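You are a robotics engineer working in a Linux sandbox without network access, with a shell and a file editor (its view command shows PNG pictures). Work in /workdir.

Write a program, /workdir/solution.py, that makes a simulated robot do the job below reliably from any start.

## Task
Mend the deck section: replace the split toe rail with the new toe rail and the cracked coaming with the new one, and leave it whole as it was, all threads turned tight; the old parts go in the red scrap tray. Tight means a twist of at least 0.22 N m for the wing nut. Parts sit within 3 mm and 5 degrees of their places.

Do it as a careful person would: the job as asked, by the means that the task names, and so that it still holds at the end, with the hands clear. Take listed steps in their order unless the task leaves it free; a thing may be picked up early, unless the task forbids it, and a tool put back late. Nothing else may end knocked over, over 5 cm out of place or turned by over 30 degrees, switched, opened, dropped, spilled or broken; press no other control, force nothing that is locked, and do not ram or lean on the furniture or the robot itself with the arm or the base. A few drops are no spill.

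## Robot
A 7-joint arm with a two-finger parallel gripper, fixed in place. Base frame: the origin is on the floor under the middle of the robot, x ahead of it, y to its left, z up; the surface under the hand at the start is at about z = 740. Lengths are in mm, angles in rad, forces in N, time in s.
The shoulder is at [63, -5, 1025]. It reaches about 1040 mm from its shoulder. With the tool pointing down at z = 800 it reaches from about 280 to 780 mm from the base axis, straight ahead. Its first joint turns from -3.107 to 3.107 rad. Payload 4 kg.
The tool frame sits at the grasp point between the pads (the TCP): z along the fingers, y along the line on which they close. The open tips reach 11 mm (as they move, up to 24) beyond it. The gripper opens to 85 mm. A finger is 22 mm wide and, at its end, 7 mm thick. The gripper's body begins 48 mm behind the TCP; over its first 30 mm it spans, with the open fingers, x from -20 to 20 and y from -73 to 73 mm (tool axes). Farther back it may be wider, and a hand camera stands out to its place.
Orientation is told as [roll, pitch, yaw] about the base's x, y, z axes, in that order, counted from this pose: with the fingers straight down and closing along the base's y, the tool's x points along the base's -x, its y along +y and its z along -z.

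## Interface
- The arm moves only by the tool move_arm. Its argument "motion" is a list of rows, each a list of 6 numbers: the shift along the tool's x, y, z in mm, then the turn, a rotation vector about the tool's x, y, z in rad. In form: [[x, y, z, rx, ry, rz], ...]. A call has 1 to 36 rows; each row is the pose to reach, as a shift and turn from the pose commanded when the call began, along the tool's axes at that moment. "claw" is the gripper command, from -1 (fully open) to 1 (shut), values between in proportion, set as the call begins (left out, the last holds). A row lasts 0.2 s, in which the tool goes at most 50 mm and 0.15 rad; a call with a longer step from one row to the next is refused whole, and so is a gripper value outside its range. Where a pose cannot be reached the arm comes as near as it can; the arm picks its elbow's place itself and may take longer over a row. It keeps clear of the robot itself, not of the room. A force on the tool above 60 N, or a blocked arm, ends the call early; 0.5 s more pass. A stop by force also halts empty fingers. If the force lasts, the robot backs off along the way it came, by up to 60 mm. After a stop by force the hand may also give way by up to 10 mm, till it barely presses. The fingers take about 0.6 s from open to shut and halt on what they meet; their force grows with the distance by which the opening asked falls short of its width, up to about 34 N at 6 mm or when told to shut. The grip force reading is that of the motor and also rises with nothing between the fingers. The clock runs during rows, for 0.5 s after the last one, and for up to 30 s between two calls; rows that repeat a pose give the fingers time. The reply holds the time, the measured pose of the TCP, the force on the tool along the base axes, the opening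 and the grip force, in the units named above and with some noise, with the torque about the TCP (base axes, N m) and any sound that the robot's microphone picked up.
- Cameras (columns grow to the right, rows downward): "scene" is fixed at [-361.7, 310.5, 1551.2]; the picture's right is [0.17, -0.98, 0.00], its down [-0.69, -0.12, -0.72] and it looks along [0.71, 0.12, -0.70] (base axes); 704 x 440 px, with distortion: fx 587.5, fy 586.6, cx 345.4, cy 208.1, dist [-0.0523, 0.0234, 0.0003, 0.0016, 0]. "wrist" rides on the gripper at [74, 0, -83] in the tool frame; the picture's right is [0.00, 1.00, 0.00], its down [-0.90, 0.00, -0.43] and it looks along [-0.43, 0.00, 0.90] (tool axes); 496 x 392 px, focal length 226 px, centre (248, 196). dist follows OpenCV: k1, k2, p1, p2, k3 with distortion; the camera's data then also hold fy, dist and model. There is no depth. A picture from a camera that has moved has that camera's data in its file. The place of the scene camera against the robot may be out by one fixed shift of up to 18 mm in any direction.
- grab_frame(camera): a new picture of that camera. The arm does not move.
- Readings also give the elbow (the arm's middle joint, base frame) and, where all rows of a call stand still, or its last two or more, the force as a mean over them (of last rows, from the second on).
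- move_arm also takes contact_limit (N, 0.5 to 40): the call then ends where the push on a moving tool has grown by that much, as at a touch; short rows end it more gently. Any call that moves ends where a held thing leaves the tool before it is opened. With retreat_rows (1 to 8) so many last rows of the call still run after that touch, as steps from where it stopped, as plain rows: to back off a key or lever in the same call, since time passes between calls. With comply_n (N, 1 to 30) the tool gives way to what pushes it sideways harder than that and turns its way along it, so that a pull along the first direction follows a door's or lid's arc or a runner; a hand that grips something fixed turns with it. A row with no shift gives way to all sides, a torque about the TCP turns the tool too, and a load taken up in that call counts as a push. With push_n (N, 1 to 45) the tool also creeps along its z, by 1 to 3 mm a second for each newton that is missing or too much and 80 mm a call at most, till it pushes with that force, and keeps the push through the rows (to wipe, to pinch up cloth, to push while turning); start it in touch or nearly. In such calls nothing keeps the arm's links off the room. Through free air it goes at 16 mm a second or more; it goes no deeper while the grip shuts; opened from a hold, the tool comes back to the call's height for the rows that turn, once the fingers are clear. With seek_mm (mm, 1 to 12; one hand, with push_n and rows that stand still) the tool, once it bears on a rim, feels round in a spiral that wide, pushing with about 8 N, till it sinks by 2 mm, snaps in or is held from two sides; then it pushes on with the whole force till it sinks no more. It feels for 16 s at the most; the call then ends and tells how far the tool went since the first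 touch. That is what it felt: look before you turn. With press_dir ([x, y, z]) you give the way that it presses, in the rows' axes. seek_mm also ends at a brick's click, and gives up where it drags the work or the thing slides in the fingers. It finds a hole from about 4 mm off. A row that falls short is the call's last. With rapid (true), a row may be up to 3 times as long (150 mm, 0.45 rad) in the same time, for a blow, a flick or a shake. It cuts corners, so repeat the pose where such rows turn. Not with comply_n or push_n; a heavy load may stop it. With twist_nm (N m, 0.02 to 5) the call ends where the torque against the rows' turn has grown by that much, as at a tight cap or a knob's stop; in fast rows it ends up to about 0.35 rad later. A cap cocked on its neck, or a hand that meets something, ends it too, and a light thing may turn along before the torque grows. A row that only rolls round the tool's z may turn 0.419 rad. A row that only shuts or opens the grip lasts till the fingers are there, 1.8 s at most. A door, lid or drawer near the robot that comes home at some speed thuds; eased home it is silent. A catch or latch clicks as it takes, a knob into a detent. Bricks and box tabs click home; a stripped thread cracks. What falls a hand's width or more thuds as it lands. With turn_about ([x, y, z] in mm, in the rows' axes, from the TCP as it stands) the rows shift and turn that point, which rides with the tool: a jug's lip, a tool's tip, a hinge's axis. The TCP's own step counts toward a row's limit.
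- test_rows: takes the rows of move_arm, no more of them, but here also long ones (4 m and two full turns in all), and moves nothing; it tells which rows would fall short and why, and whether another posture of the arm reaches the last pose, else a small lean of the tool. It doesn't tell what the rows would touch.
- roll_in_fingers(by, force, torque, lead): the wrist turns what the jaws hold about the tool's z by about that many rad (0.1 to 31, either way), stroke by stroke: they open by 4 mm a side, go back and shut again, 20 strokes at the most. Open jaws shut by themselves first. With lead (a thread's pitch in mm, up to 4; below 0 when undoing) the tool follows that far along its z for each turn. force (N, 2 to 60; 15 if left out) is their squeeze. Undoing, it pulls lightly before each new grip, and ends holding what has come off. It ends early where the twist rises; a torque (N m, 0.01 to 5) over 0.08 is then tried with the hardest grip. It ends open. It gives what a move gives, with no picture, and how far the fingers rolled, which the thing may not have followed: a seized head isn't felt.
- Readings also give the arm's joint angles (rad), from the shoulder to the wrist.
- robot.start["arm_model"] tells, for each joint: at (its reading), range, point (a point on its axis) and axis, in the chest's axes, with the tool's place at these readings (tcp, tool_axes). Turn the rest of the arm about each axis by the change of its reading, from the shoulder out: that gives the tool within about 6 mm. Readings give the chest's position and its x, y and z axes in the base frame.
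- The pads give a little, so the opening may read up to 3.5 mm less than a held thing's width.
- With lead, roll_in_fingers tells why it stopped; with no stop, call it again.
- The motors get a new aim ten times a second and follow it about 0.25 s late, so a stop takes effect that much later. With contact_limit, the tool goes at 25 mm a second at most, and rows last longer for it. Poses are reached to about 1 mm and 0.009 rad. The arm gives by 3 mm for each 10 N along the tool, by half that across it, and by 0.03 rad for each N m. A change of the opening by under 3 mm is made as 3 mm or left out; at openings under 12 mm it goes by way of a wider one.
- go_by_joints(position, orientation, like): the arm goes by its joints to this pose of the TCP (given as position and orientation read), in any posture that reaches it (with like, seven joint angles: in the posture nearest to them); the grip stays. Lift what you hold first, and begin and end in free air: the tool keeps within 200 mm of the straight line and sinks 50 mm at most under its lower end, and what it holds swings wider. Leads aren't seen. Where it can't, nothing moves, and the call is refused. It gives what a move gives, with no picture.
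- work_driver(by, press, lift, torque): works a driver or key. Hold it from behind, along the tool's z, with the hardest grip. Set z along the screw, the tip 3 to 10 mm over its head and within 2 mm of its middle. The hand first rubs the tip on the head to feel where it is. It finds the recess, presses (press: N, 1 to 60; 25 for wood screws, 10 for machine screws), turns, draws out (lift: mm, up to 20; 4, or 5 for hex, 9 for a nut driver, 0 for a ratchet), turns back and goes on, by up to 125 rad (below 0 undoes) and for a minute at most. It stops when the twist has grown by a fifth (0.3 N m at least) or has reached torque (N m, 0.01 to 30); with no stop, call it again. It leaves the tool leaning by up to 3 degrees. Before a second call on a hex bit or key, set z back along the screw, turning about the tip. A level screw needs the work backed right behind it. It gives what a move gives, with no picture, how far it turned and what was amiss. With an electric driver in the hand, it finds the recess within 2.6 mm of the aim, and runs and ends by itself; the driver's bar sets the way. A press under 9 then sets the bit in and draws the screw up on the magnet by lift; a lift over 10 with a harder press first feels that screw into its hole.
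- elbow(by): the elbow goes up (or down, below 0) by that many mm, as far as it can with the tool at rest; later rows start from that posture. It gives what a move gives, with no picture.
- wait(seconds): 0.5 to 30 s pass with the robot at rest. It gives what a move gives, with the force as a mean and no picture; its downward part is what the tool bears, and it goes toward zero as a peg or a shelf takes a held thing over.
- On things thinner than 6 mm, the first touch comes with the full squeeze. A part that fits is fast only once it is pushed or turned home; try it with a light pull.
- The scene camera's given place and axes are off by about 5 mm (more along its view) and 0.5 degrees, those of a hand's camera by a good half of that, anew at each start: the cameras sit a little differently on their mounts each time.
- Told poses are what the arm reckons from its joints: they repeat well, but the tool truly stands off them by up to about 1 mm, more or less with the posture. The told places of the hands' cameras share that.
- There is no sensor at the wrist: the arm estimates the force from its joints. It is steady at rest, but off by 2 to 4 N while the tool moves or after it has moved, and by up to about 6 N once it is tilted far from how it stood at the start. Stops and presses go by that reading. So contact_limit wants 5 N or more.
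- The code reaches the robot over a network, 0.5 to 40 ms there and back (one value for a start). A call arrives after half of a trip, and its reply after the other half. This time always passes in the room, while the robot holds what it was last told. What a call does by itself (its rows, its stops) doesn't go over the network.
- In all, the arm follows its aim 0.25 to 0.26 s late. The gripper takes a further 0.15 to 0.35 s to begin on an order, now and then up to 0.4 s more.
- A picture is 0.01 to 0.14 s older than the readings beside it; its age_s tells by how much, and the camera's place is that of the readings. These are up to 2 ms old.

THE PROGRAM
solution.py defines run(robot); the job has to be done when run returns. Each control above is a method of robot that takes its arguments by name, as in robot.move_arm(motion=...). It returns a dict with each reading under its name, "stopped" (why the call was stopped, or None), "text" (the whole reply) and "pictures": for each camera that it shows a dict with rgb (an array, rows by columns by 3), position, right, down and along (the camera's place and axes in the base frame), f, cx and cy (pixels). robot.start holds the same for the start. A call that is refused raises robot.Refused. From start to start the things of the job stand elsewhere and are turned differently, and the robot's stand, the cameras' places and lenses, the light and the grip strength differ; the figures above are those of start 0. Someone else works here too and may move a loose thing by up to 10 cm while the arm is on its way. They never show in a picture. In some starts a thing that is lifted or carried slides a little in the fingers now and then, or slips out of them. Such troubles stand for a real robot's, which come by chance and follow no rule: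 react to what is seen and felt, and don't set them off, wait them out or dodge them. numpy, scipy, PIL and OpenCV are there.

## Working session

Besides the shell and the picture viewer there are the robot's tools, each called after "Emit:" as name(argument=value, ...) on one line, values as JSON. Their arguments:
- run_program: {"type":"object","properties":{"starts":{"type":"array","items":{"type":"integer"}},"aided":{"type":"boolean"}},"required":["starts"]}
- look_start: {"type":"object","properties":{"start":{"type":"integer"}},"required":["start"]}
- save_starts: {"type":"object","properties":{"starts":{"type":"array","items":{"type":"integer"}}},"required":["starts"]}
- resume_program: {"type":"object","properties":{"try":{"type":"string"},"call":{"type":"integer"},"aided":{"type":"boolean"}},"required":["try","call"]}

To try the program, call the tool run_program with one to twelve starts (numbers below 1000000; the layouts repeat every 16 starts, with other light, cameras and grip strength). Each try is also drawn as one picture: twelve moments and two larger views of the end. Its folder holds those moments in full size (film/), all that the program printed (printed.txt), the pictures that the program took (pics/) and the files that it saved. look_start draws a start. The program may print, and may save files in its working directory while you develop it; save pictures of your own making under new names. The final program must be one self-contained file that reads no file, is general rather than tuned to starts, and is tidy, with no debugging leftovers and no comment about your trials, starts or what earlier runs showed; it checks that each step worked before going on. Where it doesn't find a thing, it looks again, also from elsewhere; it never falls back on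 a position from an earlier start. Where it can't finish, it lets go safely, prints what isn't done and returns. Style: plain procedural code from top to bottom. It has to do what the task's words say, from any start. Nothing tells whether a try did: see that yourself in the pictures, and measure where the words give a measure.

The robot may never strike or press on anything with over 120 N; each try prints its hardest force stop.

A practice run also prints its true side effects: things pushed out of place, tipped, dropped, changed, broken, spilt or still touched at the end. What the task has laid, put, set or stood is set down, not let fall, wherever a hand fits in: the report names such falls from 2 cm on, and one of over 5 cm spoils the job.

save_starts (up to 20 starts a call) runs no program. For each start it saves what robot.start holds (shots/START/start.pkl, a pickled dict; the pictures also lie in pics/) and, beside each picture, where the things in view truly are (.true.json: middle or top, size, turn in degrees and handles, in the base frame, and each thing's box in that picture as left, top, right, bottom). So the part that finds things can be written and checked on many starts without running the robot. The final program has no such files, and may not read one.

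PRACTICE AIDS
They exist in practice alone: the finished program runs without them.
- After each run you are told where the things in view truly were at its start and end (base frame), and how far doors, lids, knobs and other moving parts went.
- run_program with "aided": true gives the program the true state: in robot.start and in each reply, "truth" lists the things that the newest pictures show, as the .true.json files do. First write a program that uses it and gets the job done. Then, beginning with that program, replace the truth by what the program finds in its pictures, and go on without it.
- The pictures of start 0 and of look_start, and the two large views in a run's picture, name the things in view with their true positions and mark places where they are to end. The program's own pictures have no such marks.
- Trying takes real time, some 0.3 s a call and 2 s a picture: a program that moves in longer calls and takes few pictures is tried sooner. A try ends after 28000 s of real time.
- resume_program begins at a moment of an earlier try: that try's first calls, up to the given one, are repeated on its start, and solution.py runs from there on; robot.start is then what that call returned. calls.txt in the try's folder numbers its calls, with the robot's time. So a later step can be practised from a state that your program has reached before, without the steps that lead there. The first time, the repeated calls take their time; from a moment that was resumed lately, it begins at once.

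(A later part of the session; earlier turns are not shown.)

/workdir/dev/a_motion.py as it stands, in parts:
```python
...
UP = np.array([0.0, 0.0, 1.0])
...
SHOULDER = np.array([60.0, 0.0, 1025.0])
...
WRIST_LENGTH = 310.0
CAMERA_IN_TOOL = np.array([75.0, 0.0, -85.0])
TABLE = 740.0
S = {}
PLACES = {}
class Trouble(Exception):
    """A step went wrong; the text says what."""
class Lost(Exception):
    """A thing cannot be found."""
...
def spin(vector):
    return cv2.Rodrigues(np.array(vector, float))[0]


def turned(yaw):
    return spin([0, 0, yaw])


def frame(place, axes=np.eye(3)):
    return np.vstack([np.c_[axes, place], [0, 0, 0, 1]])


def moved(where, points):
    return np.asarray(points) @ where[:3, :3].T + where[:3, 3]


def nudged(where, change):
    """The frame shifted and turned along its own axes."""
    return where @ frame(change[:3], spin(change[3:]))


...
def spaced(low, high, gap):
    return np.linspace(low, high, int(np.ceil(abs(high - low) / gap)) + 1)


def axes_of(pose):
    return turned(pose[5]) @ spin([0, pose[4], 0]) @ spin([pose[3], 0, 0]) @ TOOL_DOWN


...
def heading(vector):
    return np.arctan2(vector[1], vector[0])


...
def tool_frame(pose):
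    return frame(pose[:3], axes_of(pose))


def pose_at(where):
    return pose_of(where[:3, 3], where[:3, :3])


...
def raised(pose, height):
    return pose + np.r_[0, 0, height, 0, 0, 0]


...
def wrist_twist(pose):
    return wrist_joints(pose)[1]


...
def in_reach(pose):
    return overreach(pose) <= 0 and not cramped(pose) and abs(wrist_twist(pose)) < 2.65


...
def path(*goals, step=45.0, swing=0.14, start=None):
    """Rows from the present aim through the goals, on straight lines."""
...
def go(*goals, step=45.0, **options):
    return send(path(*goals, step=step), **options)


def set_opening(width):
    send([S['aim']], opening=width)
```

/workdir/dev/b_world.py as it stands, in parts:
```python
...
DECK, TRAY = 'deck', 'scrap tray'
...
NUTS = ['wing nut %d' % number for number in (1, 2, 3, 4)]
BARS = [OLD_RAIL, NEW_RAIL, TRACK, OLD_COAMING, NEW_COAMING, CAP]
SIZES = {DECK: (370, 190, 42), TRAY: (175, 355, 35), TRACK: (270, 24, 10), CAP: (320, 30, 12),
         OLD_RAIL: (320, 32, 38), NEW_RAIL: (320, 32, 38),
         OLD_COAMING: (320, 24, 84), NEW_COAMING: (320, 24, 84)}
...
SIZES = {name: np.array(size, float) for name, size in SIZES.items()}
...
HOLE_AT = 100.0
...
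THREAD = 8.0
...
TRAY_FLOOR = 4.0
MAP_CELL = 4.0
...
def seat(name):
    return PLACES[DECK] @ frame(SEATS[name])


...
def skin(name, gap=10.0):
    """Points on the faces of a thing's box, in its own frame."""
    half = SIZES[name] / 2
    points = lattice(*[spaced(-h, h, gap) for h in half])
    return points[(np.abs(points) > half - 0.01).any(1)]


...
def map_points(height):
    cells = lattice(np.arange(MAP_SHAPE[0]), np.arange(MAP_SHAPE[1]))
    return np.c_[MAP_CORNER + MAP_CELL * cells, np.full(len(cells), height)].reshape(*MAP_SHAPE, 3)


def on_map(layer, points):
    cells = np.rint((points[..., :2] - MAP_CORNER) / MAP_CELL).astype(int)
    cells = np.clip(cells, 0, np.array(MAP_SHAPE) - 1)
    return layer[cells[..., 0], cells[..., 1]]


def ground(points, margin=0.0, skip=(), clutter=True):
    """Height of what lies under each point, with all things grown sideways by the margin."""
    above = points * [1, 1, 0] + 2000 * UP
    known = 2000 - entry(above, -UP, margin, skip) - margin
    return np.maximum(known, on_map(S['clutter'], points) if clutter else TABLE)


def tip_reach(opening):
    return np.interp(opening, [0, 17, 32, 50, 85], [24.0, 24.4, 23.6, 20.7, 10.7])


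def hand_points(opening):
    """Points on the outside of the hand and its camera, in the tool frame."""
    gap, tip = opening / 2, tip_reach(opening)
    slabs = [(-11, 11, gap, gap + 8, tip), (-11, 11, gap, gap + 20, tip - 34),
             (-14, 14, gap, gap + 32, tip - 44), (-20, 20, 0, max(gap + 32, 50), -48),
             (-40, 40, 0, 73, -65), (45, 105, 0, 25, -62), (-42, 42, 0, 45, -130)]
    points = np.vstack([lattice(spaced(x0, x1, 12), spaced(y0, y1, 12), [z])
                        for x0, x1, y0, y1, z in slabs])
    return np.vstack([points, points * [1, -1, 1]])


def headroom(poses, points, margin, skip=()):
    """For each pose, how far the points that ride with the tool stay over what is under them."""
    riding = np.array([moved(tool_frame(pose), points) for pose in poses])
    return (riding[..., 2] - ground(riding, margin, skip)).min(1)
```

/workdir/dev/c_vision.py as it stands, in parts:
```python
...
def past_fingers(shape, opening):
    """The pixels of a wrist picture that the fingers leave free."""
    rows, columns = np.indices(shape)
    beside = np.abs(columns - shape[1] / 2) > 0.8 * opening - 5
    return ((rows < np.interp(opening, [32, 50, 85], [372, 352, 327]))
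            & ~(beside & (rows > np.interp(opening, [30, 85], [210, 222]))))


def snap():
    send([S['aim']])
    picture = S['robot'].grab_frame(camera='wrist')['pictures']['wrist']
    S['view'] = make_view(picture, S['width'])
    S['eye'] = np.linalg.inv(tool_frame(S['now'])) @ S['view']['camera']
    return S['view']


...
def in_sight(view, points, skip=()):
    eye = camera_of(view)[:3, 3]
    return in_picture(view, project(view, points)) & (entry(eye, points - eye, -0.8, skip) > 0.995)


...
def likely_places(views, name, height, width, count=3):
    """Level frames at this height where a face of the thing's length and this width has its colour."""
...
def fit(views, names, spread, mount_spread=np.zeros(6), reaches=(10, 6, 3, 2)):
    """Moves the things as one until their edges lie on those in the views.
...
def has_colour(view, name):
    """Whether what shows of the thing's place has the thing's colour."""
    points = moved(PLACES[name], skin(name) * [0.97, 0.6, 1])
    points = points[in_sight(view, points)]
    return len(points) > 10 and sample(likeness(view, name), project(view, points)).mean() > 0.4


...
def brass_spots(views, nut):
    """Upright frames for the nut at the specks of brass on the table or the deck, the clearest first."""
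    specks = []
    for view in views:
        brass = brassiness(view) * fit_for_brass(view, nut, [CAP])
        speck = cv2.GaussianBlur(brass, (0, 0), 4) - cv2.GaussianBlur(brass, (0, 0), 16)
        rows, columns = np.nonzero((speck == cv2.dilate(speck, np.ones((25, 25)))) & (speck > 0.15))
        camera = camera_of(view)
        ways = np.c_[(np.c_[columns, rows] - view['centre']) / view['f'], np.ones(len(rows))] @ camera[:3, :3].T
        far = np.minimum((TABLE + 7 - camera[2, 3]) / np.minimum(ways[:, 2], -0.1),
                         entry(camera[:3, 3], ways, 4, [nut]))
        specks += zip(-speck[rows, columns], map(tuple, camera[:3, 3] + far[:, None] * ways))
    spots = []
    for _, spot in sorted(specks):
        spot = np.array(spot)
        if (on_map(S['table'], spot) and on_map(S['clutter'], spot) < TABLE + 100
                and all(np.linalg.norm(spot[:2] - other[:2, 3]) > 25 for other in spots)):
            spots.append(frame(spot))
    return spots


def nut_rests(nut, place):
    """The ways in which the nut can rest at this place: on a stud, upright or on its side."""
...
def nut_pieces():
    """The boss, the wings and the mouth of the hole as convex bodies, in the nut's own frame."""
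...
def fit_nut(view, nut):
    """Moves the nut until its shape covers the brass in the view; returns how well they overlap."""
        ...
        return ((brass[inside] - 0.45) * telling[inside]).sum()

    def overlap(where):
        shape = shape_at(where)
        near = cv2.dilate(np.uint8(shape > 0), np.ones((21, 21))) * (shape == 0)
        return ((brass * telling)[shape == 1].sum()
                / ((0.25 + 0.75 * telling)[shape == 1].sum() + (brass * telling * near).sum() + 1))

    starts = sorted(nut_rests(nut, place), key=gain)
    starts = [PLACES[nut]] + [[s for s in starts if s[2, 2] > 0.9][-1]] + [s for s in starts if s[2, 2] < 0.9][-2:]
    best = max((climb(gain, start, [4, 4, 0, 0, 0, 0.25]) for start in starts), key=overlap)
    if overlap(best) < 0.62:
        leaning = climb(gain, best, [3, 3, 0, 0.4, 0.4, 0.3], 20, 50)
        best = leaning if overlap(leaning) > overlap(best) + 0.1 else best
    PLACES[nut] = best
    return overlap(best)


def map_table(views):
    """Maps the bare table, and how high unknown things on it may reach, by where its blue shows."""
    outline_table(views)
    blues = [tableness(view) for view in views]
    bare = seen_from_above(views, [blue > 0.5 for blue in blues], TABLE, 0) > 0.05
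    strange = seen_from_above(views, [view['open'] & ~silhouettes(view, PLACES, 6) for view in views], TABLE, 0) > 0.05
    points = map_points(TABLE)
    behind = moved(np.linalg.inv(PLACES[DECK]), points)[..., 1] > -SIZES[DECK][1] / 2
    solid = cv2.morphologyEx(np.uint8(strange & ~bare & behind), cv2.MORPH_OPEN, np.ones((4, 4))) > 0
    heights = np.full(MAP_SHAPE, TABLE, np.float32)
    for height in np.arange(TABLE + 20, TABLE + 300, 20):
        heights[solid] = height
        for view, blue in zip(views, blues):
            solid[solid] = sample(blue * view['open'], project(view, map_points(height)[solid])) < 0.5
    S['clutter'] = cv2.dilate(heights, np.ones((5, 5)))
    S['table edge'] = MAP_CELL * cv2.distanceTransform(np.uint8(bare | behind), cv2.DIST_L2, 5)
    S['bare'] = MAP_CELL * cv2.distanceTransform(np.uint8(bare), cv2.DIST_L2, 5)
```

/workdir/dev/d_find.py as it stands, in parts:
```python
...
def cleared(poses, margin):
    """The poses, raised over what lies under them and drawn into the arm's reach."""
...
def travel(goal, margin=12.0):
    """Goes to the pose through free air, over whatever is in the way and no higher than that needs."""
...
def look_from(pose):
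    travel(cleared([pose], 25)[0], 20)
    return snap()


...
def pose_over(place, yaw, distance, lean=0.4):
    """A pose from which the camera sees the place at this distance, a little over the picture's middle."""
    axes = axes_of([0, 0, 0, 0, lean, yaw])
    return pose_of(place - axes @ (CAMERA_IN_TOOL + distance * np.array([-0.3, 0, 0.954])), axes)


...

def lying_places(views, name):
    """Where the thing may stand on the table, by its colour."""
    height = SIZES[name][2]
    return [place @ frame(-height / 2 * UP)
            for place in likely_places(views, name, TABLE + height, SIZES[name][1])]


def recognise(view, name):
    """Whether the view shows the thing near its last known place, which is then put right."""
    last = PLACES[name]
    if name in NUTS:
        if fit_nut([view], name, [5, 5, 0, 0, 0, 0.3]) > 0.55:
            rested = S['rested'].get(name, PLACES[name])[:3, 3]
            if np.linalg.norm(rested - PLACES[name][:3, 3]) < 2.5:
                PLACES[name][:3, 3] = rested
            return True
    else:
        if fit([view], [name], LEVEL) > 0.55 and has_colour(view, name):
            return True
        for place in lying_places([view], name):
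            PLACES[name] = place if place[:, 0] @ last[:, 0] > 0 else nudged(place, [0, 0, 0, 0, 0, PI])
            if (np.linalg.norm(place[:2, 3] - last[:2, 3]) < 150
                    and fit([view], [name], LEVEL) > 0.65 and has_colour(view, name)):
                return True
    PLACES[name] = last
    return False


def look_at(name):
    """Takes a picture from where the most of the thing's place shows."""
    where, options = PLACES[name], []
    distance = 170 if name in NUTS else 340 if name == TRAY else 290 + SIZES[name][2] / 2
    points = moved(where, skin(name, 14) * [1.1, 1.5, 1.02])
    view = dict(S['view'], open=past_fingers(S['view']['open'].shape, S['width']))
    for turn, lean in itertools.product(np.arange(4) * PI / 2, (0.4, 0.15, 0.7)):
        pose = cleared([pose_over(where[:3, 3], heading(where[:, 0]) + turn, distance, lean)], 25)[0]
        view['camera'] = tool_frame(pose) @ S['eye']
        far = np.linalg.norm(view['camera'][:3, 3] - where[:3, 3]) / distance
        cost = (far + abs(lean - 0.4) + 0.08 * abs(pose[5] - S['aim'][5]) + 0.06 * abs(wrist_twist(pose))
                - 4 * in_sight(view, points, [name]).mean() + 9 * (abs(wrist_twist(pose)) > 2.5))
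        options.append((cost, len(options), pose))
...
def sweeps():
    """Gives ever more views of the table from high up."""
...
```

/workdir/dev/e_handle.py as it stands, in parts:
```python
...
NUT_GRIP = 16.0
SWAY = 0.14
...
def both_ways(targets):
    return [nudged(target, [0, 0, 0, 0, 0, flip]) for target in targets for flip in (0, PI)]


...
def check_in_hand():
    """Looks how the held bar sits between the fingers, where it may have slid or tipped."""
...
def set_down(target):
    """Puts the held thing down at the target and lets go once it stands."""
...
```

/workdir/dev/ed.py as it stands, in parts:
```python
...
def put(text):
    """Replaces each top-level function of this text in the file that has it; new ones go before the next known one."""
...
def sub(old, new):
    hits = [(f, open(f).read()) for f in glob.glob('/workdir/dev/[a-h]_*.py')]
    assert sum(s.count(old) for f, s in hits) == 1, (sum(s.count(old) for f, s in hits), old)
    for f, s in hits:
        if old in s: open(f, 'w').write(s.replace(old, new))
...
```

```bash
cd /workdir; cat dev/harness.py dev/build.py dev/lg.py dev/off.py dev/ed.py; cat /tmp/x.py
```

```text
import pickle, time, traceback, functools, os
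np.set_printoptions(precision=1, suppress=True, linewidth=220)
DEV = dict(calls=0, truth={}, depth=0, t=0, views=[])
def log(*a):
    if 'f' not in DEV: DEV['f'] = open('log.txt', 'w')
    print(f"{DEV['calls']:4d} {DEV['t']:6.0f} " + ' ' * DEV['depth'], *a, file=DEV['f'], flush=True)
class Spy:
    def __init__(self, robot): self.r = robot; self.start = robot.start; self.Refused = robot.Refused
    def __getattr__(self, k):
        def call(**kw):
            DEV['calls'] += 1
            r = getattr(self.r, k)(**kw); DEV['t'] = r.get('t', 0); DEV['reply'] = r
            if 'truth' in r: DEV['truth'] = r['truth']
            DEV.setdefault('arm', []).append((DEV['calls'], k, r.get('t'), r.get('position'), r.get('orientation'), r.get('joint angles'), r.get('elbow'), r.get('force'), r.get('gripper_width')))
            if k == 'grab_frame': DEV['pic'] = r['pictures']['wrist']
            extra = [l for l in r['text'].split('\n') if any(w in l for w in ('sound', 'short', 'thud', 'crack', 'click'))]
            if r['stopped'] and 'as much' not in r['stopped'] or extra: log('!', k, (r['stopped'] or '')[:70], r['position'], 'w', r['gripper_width'], [e[:110] for e in extra])
            return r
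        return call
def truth_error(name):
    if name not in PLACES: return 'gone'
    key = 'wing nut' if name in NUTS else 'red scrap tray' if name == TRAY else name
    ts = [t for t in DEV['truth'] if t['name'] == key and 'centre' in t]
    F = PLACES[name]
    own = np.linalg.inv(PLACES[DECK]) @ F if DECK in PLACES else F
    s = f"at {own[:3,3]} yaw {np.degrees(heading(own[:,0])):.0f} up {F[2,2]:.2f}"
    if not ts: return s
    t = min(ts, key=lambda t: np.linalg.norm(F[:3,3] - t['centre']))
    return s + f" err {F[:3,:3].T @ (F[:3,3] - t['centre'])} {np.degrees(wrap(heading(F[:,0]) - np.radians(t['yaw']), PI)):.1f} tilt {t['tilt']}"
def traced(fn, show=None, enter=False):
    f = globals()[fn]
    @functools.wraps(f)
    def g(*a, **k):
        names = [x for x in a if isinstance(x, str)] + [x[0] for x in a if isinstance(x, list) and x and isinstance(x[0], str)] or [S.get('held')]
        if enter: log('>', fn, names[0])
        DEV['depth'] += enter; t0 = time.process_time()
        try: r = f(*a, **k)
        except Trouble as e: log('TROUBLE', fn, e); raise
        finally: DEV['depth'] -= enter
        if show: log(fn, names[0], show(r, names[0]), f'[{time.process_time() - t0:.1f}s]' if time.process_time() - t0 > 3 else '')
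        return r
    globals()[fn] = g
_make_view = make_view
def make_view(picture, opening):
    DEV['views'].append(dict(call=DEV['calls'], pic=picture, width=opening, truth=DEV['truth'], places=dict(PLACES), mount=S['mount'], tint=S.get('table tint'), held=S.get('held')))
    return _make_view(picture, opening)
for fn in ('fit', 'fit_nut'): traced(fn, lambda r, n: f"q {r:.2f} {truth_error(n)}")
traced('plan_grasp', lambda r, n: r and f"shift {r[0][:3,3]} lean {pose_at(r[0])[4]:.2f} open {r[2]} twist {wrist_twist(pose_at(PLACES[n] @ r[0])):.1f} {wrist_twist(pose_at(r[1] @ r[0])):.1f}")
traced('lower', lambda r, n: f"short {r:.1f} w {S['width']} {'touch' if S['stopped'] else ''} " + (truth_error(n) if n else ''))
traced('align_deck', lambda r, n: f"{S['felt'][n]} {PLACES[DECK][:2,3]} {np.degrees(heading(PLACES[DECK][:,0])):.2f}")
traced('tighten', lambda r, n: truth_error(n))
traced('free_spots', lambda r, n: f"{len(r)} {r and (np.linalg.inv(PLACES[DECK]) @ r[0])[:2,3]}")
traced('find_deck', lambda r, n: f"{S['mount'][:3]} {np.degrees(S['mount'][3:])} {truth_error(CAP)}")
_send = send
def send(poses, *a, **k):
    r = _send(poses, *a, **k)
    if S['stopped'] == 'out of reach': log('NOTE fell short', poses[-1], S['now'], np.array(S['joints']), DEV['reply']['force'])
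    return r
_sink = sink_onto
def sink_onto(*a):
    c = DEV['calls']; r = _sink(*a)
    if DEV['calls'] - c > 2: log('NOTE probes', (DEV['calls'] - c + 1) // 3, r, S['held'])
    return r
for fn in TRACE: traced(fn, enter=True)
_do_step = do_step
def do_step(step, name):
    DEV['step'] = DEV.get('step', -1) + 1
    if DEV['step'] < DEV.get('skip', 0): return
    if DEV['step'] >= STOP_AT: raise SystemExit
    pickle.dump((DEV['calls'], {k: v for k, v in S.items() if k not in ('robot', 'view')}, dict(PLACES)), open(f"step{DEV['step']:02d}.pkl", 'wb'))
    log('=== STEP', DEV['step'], step.__name__, name)
    return _do_step(step, name)
_run, _begin = run, begin
def run(robot):
    global survey, begin
    if RESUME:
        DEV['calls'], s, p = pickle.load(open(f'/workdir/runs/{RESUME[0]}/step{RESUME[1]:02d}.pkl', 'rb')); DEV['skip'] = RESUME[1]
        def begin(r): _begin(r); aim, now = S['aim'], S['now']; S.update(s); PLACES.update(p)
        def survey(): pass
    try: _run(Spy(robot))
    except SystemExit: pass
    except Exception: log(traceback.format_exc()); print('CRASH', traceback.format_exc()[-100:])
    finally:
        pickle.dump(DEV.get('arm'), open('arm.pkl', 'wb'))
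        if KEEP: pickle.dump(DEV['views'], open('views.pkl', 'wb'))
"""build.py [final] [resume=RUN:STEP] [stop=N] [extra=file]"""
import sys, glob, pickle
o = dict(a.split('=') if '=' in a else (a, 1) for a in sys.argv[1:])
src = ''.join(open(f).read() for f in sorted(glob.glob('/workdir/dev/[a-h]_*.py')))
if 'final' not in o:
    r = o.get('resume'); r = r and (r.split(':')[0], int(r.split(':')[1]))
    if r: print('call', pickle.load(open(f'/workdir/runs/{r[0]}/step{r[1]:02d}.pkl', 'rb'))[0])
    src += f"\nRESUME = {r!r}\nSTOP_AT = {o.get('stop', 99)}\nKEEP = True\nTRACE = ['pick_up', 'onto_studs', 'start_thread', 'set_down', 'back_off', 'search']\n" + open('/workdir/dev/harness.py').read()
    if 'extra' in o: src += open(o['extra']).read()
open('/workdir/solution.py', 'w').write(src)
compile(src, 'solution.py', 'exec')
"""lg.py RUN [from to] : a terse view of a run's log"""
import sys, glob, re
for d in sorted(glob.glob(f'/workdir/runs/{sys.argv[1]}*')):
    L = open(d + '/log.txt').read().split('\n'); print('##', d.split('/')[-1], L[-2][:12])
    if len(sys.argv) > 2:
        for l in L:
            m = re.match(r'\s*(\d+) ', l)
            if l and (m and int(sys.argv[2]) <= int(m.group(1)) <= int(sys.argv[3])): print(re.sub(r' +', ' ', l)[:190])
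        continue
    step = ''; seen = {}
    for l in L:
        if not re.match(r'\s*\d+ |\S', l) or 'torque grew' in l or 'it sank' in l: continue
        if '=== STEP' in l: step = l.split('STEP')[1].split()[0]; continue
        q = re.search(r' q ([\d.]+)', l); e = re.search(r'err \[([^\]]*)\]', l)
        big = e and max(abs(float(x)) for x in e.group(1).split()[:2]) > (6 if 'tray' in l else 3.5)
        if (any(k in l for k in ('TROUBLE', ' ! ', 'feel_for', 'Error', 'Lost', 'search', 's]', 'NOTE')) or big or (q and float(q.group(1)) < .6 and ' deck ' not in l)):
            c = l.split()[0]; seen[c] = seen.get(c, 0) + 1
            if seen[c] < 4 or ' q ' not in l: print('s' + step, re.sub(r' +', ' ', l)[:170])
    print('tight:', [re.search(r'yaw (-?\d+).*', l).group(1) for l in L if ' tighten ' in l and 'yaw' in l], 'steps', step)
import pickle, time, sys, glob
for f in sorted(glob.glob('/workdir/dev/[a-h]_*.py')): exec(open(f).read())
np.set_printoptions(precision=2, suppress=True, linewidth=200)
def views(run): return {v['call']: v for v in pickle.load(open((glob.glob(f'/workdir/runs/{run}/views.pkl') or glob.glob(f'/workdir/runs/{run}*/views.pkl'))[0], 'rb'))}
def restore(v):
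    PLACES.clear(); PLACES.update(v['places']); S['mount'] = v['mount']; S['held'] = v['held']; S.setdefault('clutter', np.full(MAP_SHAPE, TABLE)); S.setdefault('table', np.ones(MAP_SHAPE, np.uint8))
    if v['tint'] is not None: S['table tint'] = v['tint']
    return make_view(v['pic'], v['width'])
def draw(v, view, names, z=2):
    im = cv2.resize(np.ascontiguousarray(v['pic']['rgb'][..., ::-1]), None, fx=z, fy=z, interpolation=cv2.INTER_CUBIC)
    for n in names:
        P = moved(PLACES[n], np.vstack(nut_pieces()) if n in NUTS else outline(n)[:, :3])
        if n not in NUTS: P = P[in_sight(view, P)]
        for x, y in (project(view, P) if len(P) else []): cv2.circle(im, (int(round(z*x+z/2-.5)), int(round(z*y+z/2-.5))), 1, (0,255,0), -1)
    cv2.putText(im, str(v['call']), (4,14), 0, .5, (0,255,255), 1)
    return im
def show(ims, cols):
    while len(ims) % cols: ims.append(0*ims[0])
    cv2.imwrite('/tmp/m.png', np.vstack([np.hstack(ims[k:k+cols]) for k in range(0, len(ims), cols)]))
def true_frame(v, name):
    key = 'wing nut' if name in NUTS else 'red scrap tray' if name == TRAY else name
    t = min([t for t in v['truth'] if t['name'] == key and 'centre' in t], key=lambda t: np.linalg.norm(PLACES[name][:3,3] - t['centre']))
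    return frame(t['centre'], turned(np.radians(t['yaw'])))
def state(run, step):
    c, s, p = pickle.load(open(glob.glob(f'/workdir/runs/{run}*/step{step:02d}.pkl')[0], 'rb')); S.update(s); PLACES.clear(); PLACES.update(p)
def own(F): return np.linalg.inv(PLACES[DECK]) @ F
import re, glob
def put(text):
    """Replaces each top-level function of this text in the file that has it; new ones go before the next known one."""
    parts = re.split(r'\n\n\n(?=def )', text.strip('\n'))
    pending = ''
    for p in parts:
        name = re.match(r'def (\w+)', p).group(1)
        for f in sorted(glob.glob('/workdir/dev/[a-h]_*.py')):
            s = open(f).read()
            m = re.search(r'^def %s\(.*?(?=\n\n\n|\n*\Z)' % name, s, flags=re.S | re.M)
            if m:
                open(f, 'w').write(s[:m.start()] + pending + p + s[m.end():]); pending = ''; break
        else: pending += p + '\n\n\n'
    assert not pending, pending[:60]
def sub(old, new):
    hits = [(f, open(f).read()) for f in glob.glob('/workdir/dev/[a-h]_*.py')]
    assert sum(s.count(old) for f, s in hits) == 1, (sum(s.count(old) for f, s in hits), old)
    for f, s in hits:
        if old in s: open(f, 'w').write(s.replace(old, new))
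def drop(name):
    for f in glob.glob('/workdir/dev/[a-h]_*.py'):
        s = open(f).read(); open(f, 'w').write(re.sub(r'^def %s\(.*?\n\n\n' % name, '', s, count=1, flags=re.S | re.M))

def steps():
    return [(drop_nut, n) for n in NUTS]
def drop_nut(nut):
    rng = np.random.default_rng(int(abs(PLACES[NEW_RAIL][0,3]*100)) + NUTS.index(nut))
    unscrew(nut)
    k = NUTS.index(nut)
    u = [(rng.uniform(-150,150), rng.uniform(-20,20)), (rng.uniform(-260,-200), rng.uniform(-100,100)), (rng.uniform(-100,100), rng.uniform(130,160)), (rng.uniform(-150,150), rng.uniform(-60,60))][k]
    p = moved(PLACES[DECK], [*u, 0]); p[2] = max(ground(p[None], 10, [nut])[0] + 70, 830)
    pose = hand(p, heading(p) - PI + rng.uniform(-1,1), rng.uniform(0.2, 0.7)); pose[3] = rng.uniform(-.5,.5)
    travel(cleared([pose], 15)[0]); S['held'] = None; last = PLACES.pop(nut)
    set_opening(50); go(raised(S['aim'], 30))
    c = last[:3,3].copy(); c[2] = TABLE + 30
    for yaw, lean in ((0, 0.7), (PI / 2, 0.2), (-PI / 2, 0.2)):
        look_from(pose_over(c, heading(c) - PI + yaw, 300, lean))
    ts = [t for t in DEV['truth'] if t['name'] == 'wing nut' and all(np.linalg.norm(F[:3,3] - t['centre']) > 4 for n, F in PLACES.items() if n in NUTS)]
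    log('NOTE', moved(np.linalg.inv(PLACES[DECK]), last[:3,3]), [(moved(np.linalg.inv(PLACES[DECK]), t['centre']), t['yaw'], t['tilt'], t['foot_top_z']) for t in ts])
    if ts:
        c = np.array(ts[0]['centre'])
        for yaw, lean in ((0.8, 0.6), (-0.8, 0.2)):
            look_from(pose_over(c, heading(c) - PI + yaw, 160, lean))
        PLACES[nut] = frame(c)
```

```bash
cd /workdir; cp -r dev dev_bak1; cat > /tmp/e.py <<'EOF'
import sys; sys.path.insert(0,'/workdir/dev')
from ed import *
put('''
def backed(pose, distance):
    """The pose, drawn back upward in the way that leaves each finger on its side of a thing."""
    across = axes_of(pose)[:, 1]
    way = UP - across[2] * across
    return pose + np.r_[distance * way / np.linalg.norm(way), 0, 0, 0]


def wrist_of(pose):
    """Where the wrist is, seen from the shoulder."""
    return pose[:3] - WRIST_LENGTH * axes_of(pose)[:, 2] - SHOULDER
''')
sub('''    points = np.vstack([lattice(spaced(x0, x1, 12), spaced(y0, y1, 12), [z])
                        for x0, x1, y0, y1, z in slabs])
''','''    points = np.vstack([lattice(spaced(x0, x1, 12), spaced(y0, y1, 12), [z]) for x0, x1, y0, y1, z in slabs]
                       + [lattice([-46, 0, 46], [0, 23, 46], [-165, -200, -235, -270, -310])])
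''')
sub('''            spots.append(frame(spot))
''','''            spots.append(nut_rests(nut, spot)[0])
''')
sub('''    starts = sorted(nut_rests(nut, place), key=gain)
    starts = [PLACES[nut]] + [[s for s in starts if s[2, 2] > 0.9][-1]] + [s for s in starts if s[2, 2] < 0.9][-2:]
''','''    rests = sorted(nut_rests(nut, place), key=gain)
    starts = [rest for rest in rests if upright(rest)][-1:] + [rest for rest in rests if not upright(rest)][-2:]
    starts += [frame(start[:3, 3], PLACES[nut][:3, :3]) for start in starts[:2]
               if abs(start[2, 2] - PLACES[nut][2, 2]) < 0.02]
''')
put('''
def upright(where):
    return where[2, 2] > 0.95


def lattice(*axes):
    return np.stack(np.meshgrid(*axes, indexing='ij'), -1).reshape(-1, len(axes))
''')
sub('''    S['table edge'] = MAP_CELL''','''    bare |= ground(points, 6, clutter=False) > TABLE
    S['table edge'] = MAP_CELL''')
put('''
def lying_places(views, name):
    """Where the thing may lie, by its colour."""
    if name in NUTS:
        return brass_spots(views, name)
    height = SIZES[name][2]
    return [place @ frame(-height / 2 * UP)
            for place in likely_places(views, name, TABLE + height, SIZES[name][1])]


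def match(view, name):
    """Fits the thing to the view, and tells from 0 to 1 how well it fits."""
    if name in NUTS:
        return fit_nut(view, name)
    rise = np.abs(PLACES[name][2, :3]).clip(0, 1)
    return fit([view], [name], np.r_[15 * np.sqrt(1 - rise ** 2), 0.1 * rise]) * has_colour(view, name)


def recognise(view, name):
    """How well the view shows the thing near its last known place, which is then put right; else 0."""
    last = PLACES[name]
    quality = match(view, name)
    if quality > 0.54:
        rested = S['rested'].get(name)
        if name in NUTS and rested is not None and np.linalg.norm(rested[:3, 3] - PLACES[name][:3, 3]) < 2.5:
            PLACES[name][:3, 3] = rested[:3, 3]
        return quality
    for place in lying_places([view], name)[:4]:
        if np.linalg.norm(place[:2, 3] - last[:2, 3]) < (40 if name in NUTS else 150):
            PLACES[name] = place if place[:, 0] @ last[:, 0] > 0 else nudged(place, [0, 0, 0, 0, 0, PI])
            quality = match(view, name)
            if quality > (0.54 if name in NUTS else 0.65):
                return quality
    PLACES[name] = last
    return 0


def look_at(name, afresh=False):
    """Takes a picture from where the most of the thing's place shows; afresh, from another side than now."""
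    where, options = PLACES[name], []
    distance = 170 if name in NUTS else 340 if name == TRAY else 290 + SIZES[name][2] / 2
    points = moved(where, skin(name, 14) * [1.1, 1.5, 1.02])
    view = dict(S['view'], open=past_fingers(S['view']['open'].shape, S['width']))
    for turn, lean in itertools.product(np.arange(4) * PI / 2, (0.4, 0.15, 0.7)):
        pose = cleared([pose_over(where[:3, 3], heading(where[:, 0]) + turn, distance, lean)], 25)[0]
        view['camera'] = tool_frame(pose) @ S['eye']
        far = np.linalg.norm(view['camera'][:3, 3] - where[:3, 3]) / distance
        swing = abs(pose[5] - S['aim'][5])
        cost = (far + abs(lean - 0.4) + 0.08 * swing + 0.06 * abs(wrist_twist(pose)) + 9 * (afresh and swing < 0.8)
                - 4 * in_sight(view, points, [name]).mean() + 9 * (abs(wrist_twist(pose)) > 2.5))
        options.append((cost, len(options), pose))
    return look_from(min(options)[2])


def found_at(name, place):
    """Looks closely at this place, from two sides if in doubt, and tells whether the thing is there."""
    PLACES[name] = place
    quality = recognise(look_at(name), name)
    if quality > 0.62 or (name in NUTS and not quality):
        return quality > 0
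    return recognise(look_at(name, afresh=True), name) > 0 or (name not in NUTS and quality > 0)


def search(name, views, last, tried):
    """Goes through the places where these views may show the thing, until it is found."""
    PLACES.pop(name, None)
    places = lying_places(views, name)
    if name in NUTS:
        order = [rank + np.linalg.norm(place[:2, 3] - last[:2, 3]) / 40 for rank, place in enumerate(places)]
        places = [places[index] for index in np.argsort(order)]
    for place in [place for place in places if all(np.abs(place - other).max() > 12 for other in tried)][:5]:
        tried.append(place)
        if found_at(name, place):
            return True
    PLACES.pop(name, None)
    return False


def views_of(place, distance, sides):
    place = np.r_[place[:2], TABLE + 30]
    return [look_from(pose_over(place, heading(place - SHOULDER) - PI + yaw, distance, lean)) for yaw, lean in sides]


def search_views(last):
    """Gives views round the last known place, then of the whole table, then close ones all round the deck."""
    if last is not None:
        yield views_of(last[:3, 3], 320, ((-PI / 2, 0.2), (0, 0.7), (PI / 2, 0.2)))
    yield from sweeps()
    for place in moved(PLACES[DECK], lattice([0, -260, 260], [0, 170, -130], [0])):
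        yield views_of(place, 260, ((-0.8, 0.25), (0.8, 0.25)))


def locate(name):
    """Finds the thing anew, where it was last known or elsewhere."""
    last, tried = PLACES.get(name), []
    guesses = [] if last is None else [last]
    if name in S['fallen']:
        S['fallen'].discard(name)
        guesses = [seat(name) @ frame(THREAD * UP * (name in NUTS)), S['rested'].pop(name, last)]
        guesses = [guess if guess[:, 0] @ last[:, 0] > 0 else nudged(guess, [0, 0, 0, 0, 0, PI])
                   for guess in guesses if guess is not last and np.linalg.norm(guess[:2, 3] - last[:2, 3]) < 25]
    if any(found_at(name, guess) for guess in guesses):
        return
    if not any(search(name, views, last, tried) for views in search_views(last)):
        raise Lost('the %s was not found' % name)
''')

put('''
def grasps(name, shifts=(0, 10, 20, 35, 50, -10, -20, -35, -50)):
    """The ways to grip an upright thing from above: a cost, the tool's frame in the thing's, the width."""
    _, width, height = SIZES[name]
    if name in NUTS:
        return [(20 * abs(skew), tool_frame(np.array([0, 0, NUT_GRIP, 0, 0, side + skew])), width)
                for side in (0, PI) for skew in (0, -0.3, 0.3)]
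    found = []
    for side, shift, lean in itertools.product((0, PI), shifts, (0, 0.15, 0.3, 0.45, 0.6)):
        lowest = 1.5 - height / 2 + tip_reach(width) * np.cos(lean) + 11 * np.sin(lean)
        grasp = tool_frame(np.array([-shift * np.cos(side), 0, max(height / 2 - 3, lowest), 0, lean, side]))
        hole = moved(np.linalg.inv(grasp), [-HOLE_AT * np.cos(side), 0, height / 2]) - CAMERA_IN_TOOL
        hidden = hole[0] > 0.19 * hole[2]
        found.append(((shift * height / 500) ** 2 + (shift / 30) ** 2 + 3 * hidden
                      + (lean / (0.2 if height < 20 else 0.5)) ** 2, grasp, width))
    return found


def underside(nut, where):
    return moved(where, np.vstack(nut_pieces()))[:, 2].min()


def pinch(nut, point, yaw, lean, width):
    """The tool's frame in the nut's, with the fingertips at this point and just over what the nut lies on."""
    tip = np.r_[point[:2], ground(point[None], 0, [nut], False)[0] + 1 + 11 * np.sin(lean)]
    axes = axes_of([0, 0, 0, 0, lean, yaw])
    return np.linalg.inv(PLACES[nut]) @ frame(tip - tip_reach(width) * axes[:, 2], axes)


def pinches(nut):
    """Grips on a nut however it lies, good enough to lift it out of a tight place."""
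    where, found = PLACES[nut], []
    for turn, lean, shift in itertools.product(np.arange(16) * PI / 8, (0, 0.2, 0.4), (0, -6, 6)):
        yaw = heading(where[:, 0]) + turn
        grasp = pinch(nut, where[:3, 3] - turned(yaw)[:, 0] * shift, yaw, lean, 17)
        found.append((abs(shift - 12 * lean) / 2 + 5 * lean + 4 * abs(np.sin(2 * turn)) + abs(np.sin(turn)), grasp,
                      min(41, 21 + 41 * abs(np.sin(turn)))))
    return found


def lift_needed(name, where):
    """How far the thing has to rise from there to be clear of its neighbours."""
    points = moved(where, skin(name, 14))
    return max(20, (ground(points, 12, [name]) - points[:, 2]).max() + 14)


def hand_fits(pose, name, opening, width):
    """Whether the hand can reach the pose from above, and open and shut there."""
    points = np.vstack([hand_points(opening), hand_points(width)])
    return in_reach(pose) and headroom([pose], points, 2.5, [name])[0] > 0.5


def plan_grasp(name, grips, targets):
    """The best of these grips that suits both where the thing is and one of the targets.

    Returns the tool's frame in the thing's, the width gripped, the opening to come with and the target.
    """
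    options, lift = [], lift_needed(name, PLACES[name])
    drops = [lift_needed(name, target) for target in targets]
    for cost, grasp, width in grips:
        here = pose_at(PLACES[name] @ grasp)
        spares = [spare for spare in (24, 16, 9) if in_reach(raised(here, lift))
                  and hand_fits(here, name, width + spare, width)]
        for rank, target in enumerate(targets if spares else []):
            there = pose_at(target @ grasp)
            if in_reach(raised(there, drops[rank])):
                turn = abs(there[5] - here[5]) + 0.5 * (abs(wrist_twist(here)) + abs(wrist_twist(there)))
                options += [(cost + 0.5 * turn + 0.05 * rank + 40 / spare, len(options), spare,
                             (grasp, width, width + spare, target), there) for spare in spares]
    for *_, plan, there in sorted(options)[:2500]:
        if hand_fits(there, name, plan[2], plan[1]):
            return plan
    return None


def top_over(name, pose):
    """How far the hand has to be drawn back from this pose for its fingertips to pass over the thing."""
    way = backed(pose, 1)[:3] - pose[:3]
    near = moved(PLACES[name], skin(name)) - pose[:3]
    near = near[np.linalg.norm(near[:, :2], axis=1) < 70]
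    return (near @ way).max(initial=-20) + 26


def grip(name, grasp, width, opening):
    """Comes down round the thing, after a last look from just over it, and shuts the fingers on it."""
    set_opening(opening)
    planned = PLACES[name]
    pose = pose_at(planned @ grasp)
    clear = top_over(name, pose) + 14
    travel(backed(pose, clear), 8)
    if not recognise(snap(), name):
        raise Trouble('the %s is not where it was' % name)
    if np.abs(PLACES[name] - planned).max() > 6 or np.abs(PLACES[name] - planned)[:3, :3].max() > 0.4:
        raise Trouble('the %s lies otherwise than it seemed' % name)
    pose = pose_at(PLACES[name] @ grasp)
    if name in NUTS:
        pose[2:5] = pose_at(planned @ grasp)[2:5]
    go(backed(pose, clear - 6))
    if not go(pose, step=5, contact_limit=12) and S['now'][2] > pose[2] + 2.5:
        raise Trouble('the fingers struck something at the %s' % name)
    set_opening(0)
    if not (12 < S['width'] < width + 2 if name in NUTS else abs(S['width'] - width + 0.5) < 2.5):
        raise Trouble('the fingers did not close on the %s' % name)
    offset = np.linalg.inv(tool_frame(pose)) @ tool_frame(S['now'])
    grasp = np.linalg.inv(PLACES[name]) @ tool_frame(pose) @ frame(offset[:3, 3] * [1, 0, 1])
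    S['rested'][name] = PLACES[name]
    S.update(held=name, opening=opening, grasp=grasp, sway=SWAY)


def pick_up(name, plan):
    """Grips and lifts the thing as planned, and returns the target of the plan."""
    grip(name, *plan[:3])
    go(raised(S['aim'], lift_needed(name, PLACES[name])), step=15)
    if name in BARS and not check_in_hand():
        raise Trouble('the %s tipped in the fingers' % name)
    return plan[3]


def let_go():
    """Opens the fingers and draws them clear of what they held."""
    name, S['held'] = S['held'], None
    set_opening(S['opening'])
    go(backed(S['aim'], max(10, top_over(name, S['aim']) + 12)))


def roomy(name, spot):
    """Whether the thing, standing at this spot, is clear of all else and easy to grip."""
    plain = sorted(grasps(name, [0]), key=lambda option: option[0])[:6 if name in NUTS else 2]
    poses = [pose for pose in (pose_at(spot @ grasp) for _, grasp, _ in plain) if in_reach(raised(pose, 70))]
    width = SIZES[name][1]
    return (2 * len(poses) >= len(plain)
            and ground(moved(spot, skin(name, 20)), 18 if name in NUTS else 10, [name]).max() <= TABLE
            and all(hand_fits(pose, name, width + 28, width) for pose in poses))


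def free_spots(name, near, count, kept=None):
    """Places on the bare table where the thing can wait, the nearest to this point first."""
    deck, margin = PLACES[DECK], 18 if name in NUTS else 10
    base = skin(name, 20)
    base = base[base[:, 2] < 0.01 - SIZES[name][2] / 2]
    height = TABLE + SIZES[name][2] / 2 - deck[2, 3]
    places = moved(deck, lattice(np.arange(-500, 501, 10), np.arange(-200, 301, 6), [height]))
    feet = places[:, None] + base @ deck[:3, :3].T
    taken = np.uint8(ground(map_points(TABLE), margin - 4, [name]) > TABLE)
    free = (on_map(S['bare'], feet).min(1) > margin) & ~on_map(taken, feet).any(1)
    if kept is not None:
        free &= (np.abs(moved(np.linalg.inv(kept), places))[:, :2] > [200, 60]).any(1)
    edge = on_map(S['table edge'], feet).min(1)
    cost = np.linalg.norm(places - near, axis=1) + 2 * np.maximum(0, (90 if name in NUTS else 45) - edge)
    spots = (frame(places[index], deck[:3, :3]) for index in sorted(np.flatnonzero(free), key=cost.__getitem__))
    return list(itertools.islice((spot for spot in spots if roomy(name, spot)), count))


def park(near, kept=None):
    """Sets what the hand holds down on a free spot of the table."""
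    name = S['held']
    options = [(abs(pose_at(spot @ S['grasp'])[5] - S['aim'][5]) + 0.1 * (rank // 2), rank, spot)
               for rank, spot in enumerate(both_ways(free_spots(name, near, 30, kept)))]
    for _, _, spot in sorted(options):
        pose = pose_at(spot @ S['grasp'])
        if in_reach(raised(pose, 50)) and hand_fits(pose, name, S['opening'], S['width']):
            return set_down(spot)
    raise Trouble('there is no free spot for the %s' % name)


def shift_nut(nut):
    """Moves a nut that has fallen awkwardly to the open table, and if it can, tips it onto its foot there."""
    where = PLACES[nut]
    spots = free_spots(nut, where[:3, 3], 160)[::8]

    def resting(axes):
        tilted = [frame(spot[:3, 3], turned(yaw) @ axes) for spot in spots for yaw in np.arange(12) * PI / 6]
        return [frame((TABLE - underside(nut, target)) * UP) @ target for target in tilted]

    plan = None
    if not upright(where) and abs(where[2, 0]) < 0.25:
        by_wing_tips = [(0, pinch(nut, moved(where, [0, 0, 2]), heading(where[:, 0]) + turn, 0, 41), 41)
                        for turn in (-PI / 2, PI / 2)]
        plan = plan_grasp(nut, by_wing_tips, resting(spin([np.copysign(0.6, where[2, 1]), 0, 0])))
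    plan = plan or plan_grasp(nut, pinches(nut), resting(where[:3, :3]))
    if plan is None:
        raise Trouble('the fingers cannot get at the %s' % nut)
    set_down(pick_up(nut, plan))
    del S['rested'][nut]


def drag(name):
    """Slides a bar along the table to where it can be lifted, by whatever part of it the fingers get at."""
    where, points = PLACES[name], skin(name, 14)
    grips = [(grasp, width, width + spare) for _, grasp, width in
             sorted(grasps(name, range(-150, 151, 25)), key=lambda option: option[0]) for spare in (24, 12)
             if hand_fits(pose_at(where @ grasp), name, width + spare, width)][:40:4]
    moves = lattice(np.arange(-180, 181, 30), np.arange(-120, 121, 15), [0], [0], [0], np.arange(-3, 4) * 0.2)
    for move in sorted(moves, key=lambda move: np.linalg.norm(move * [1, 1, 0, 0, 0, 250]))[1:]:
        goal = nudged(where, move)
        if grips and on_map(S['bare'], moved(goal, points)).min() > 10 and roomy(name, goal):
            for grasp, width, opening in grips:
                poses = path(pose_at(goal @ grasp), start=pose_at(where @ grasp), step=12, swing=0.05)
                swept = np.array([moved(tool_frame(pose) @ np.linalg.inv(grasp), points) for pose in poses])
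                if (ground(swept, -1, [name]).max() <= TABLE
                        and all(hand_fits(pose, name, opening, width) for pose in poses)):
                    grip(name, grasp, width, opening)
                    go(raised(pose_at(goal @ S['grasp']), 1), step=8, contact_limit=15)
                    return let_go()
    raise Trouble('the fingers cannot get at the %s' % name)


def fetch(name, targets, second_best=()):
    """Finds the thing and picks it up for one of the targets, first moving it to where that can be done."""
    for _ in range(6):
        locate(name)
        grips = grasps(name) if upright(PLACES[name]) or name in BARS else []
        plan = plan_grasp(name, grips, targets) or plan_grasp(name, grips, second_best)
        if plan:
            return pick_up(name, plan)
        if name in NUTS:
            shift_nut(name)
            continue
        plan = plan_grasp(name, grips, both_ways(free_spots(name, PLACES[DECK][:3, 3], 6)))
        if plan:
            set_down(pick_up(name, plan))
        else:
            drag(name)
    raise Trouble('the %s does not come to lie where it can be gripped' % name)


def tray_spots(name):
    """Places in the tray where the part can stand."""
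    tray, spots = PLACES[TRAY], []
    for across in (36, -36, 46, -46, 20, -20, 0, 60, -60):
        height = TRAY_FLOOR + (SIZES[name][2] - SIZES[TRAY][2]) / 2
        spot = nudged(tray, [across, 0, height, 0, 0, PI / 2])
        if ground(moved(spot, skin(name)), 6, [name]).max() < TABLE + TRAY_FLOOR + 1:
            spots.append(spot)
    return both_ways(sorted(spots[:2], key=lambda spot: np.linalg.norm(spot[:2, 3] - PLACES[DECK][:2, 3]))
                     + spots[2:])
''')
EOF
python /tmp/e.py; grep -n "^def " dev/e_handle.py | tr '\n' ' '
```

```text
11:def grasps(name, shifts=(0, 10, 20, 35, 50, -10, -20, -35, -50)): 28:def underside(nut, where): 32:def pinch(nut, point, yaw, lean, width): 39:def pinches(nut): 50:def lift_needed(name, where): 56:def hand_fits(pose, name, opening, width): 62:def plan_grasp(name, grips, targets): 85:def both_ways(targets): 89:def lower(depth, limit, step=2.0): 96:def top_over(name, pose): 104:def grip(name, grasp, width, opening): 130:def pick_up(name, plan): 139:def check_in_hand(): 162:def carry_to(target): 173:def let_go(): 180:def set_down(target): 195:def roomy(name, spot): 205:def free_spots(name, near, count, kept=None): 223:def park(near, kept=None): 235:def shift_nut(nut): 256:def drag(name): 277:def fetch(name, targets, second_best=()): 296:def tray_spots(name): 308:def sink_onto(target, drop, limit, size): 321:def onto_studs(target): 351:def stroke_ends(nut, height, yaw): 359:def turn_to(pose, swing=0.4, **options): 363:def grip_nut(nut): 369:def comes_loose(): 380:def align_deck(nut, touches): 394:def unscrew(nut): 425:def start_thread(nut, target): 439:def tighten(nut): 
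```

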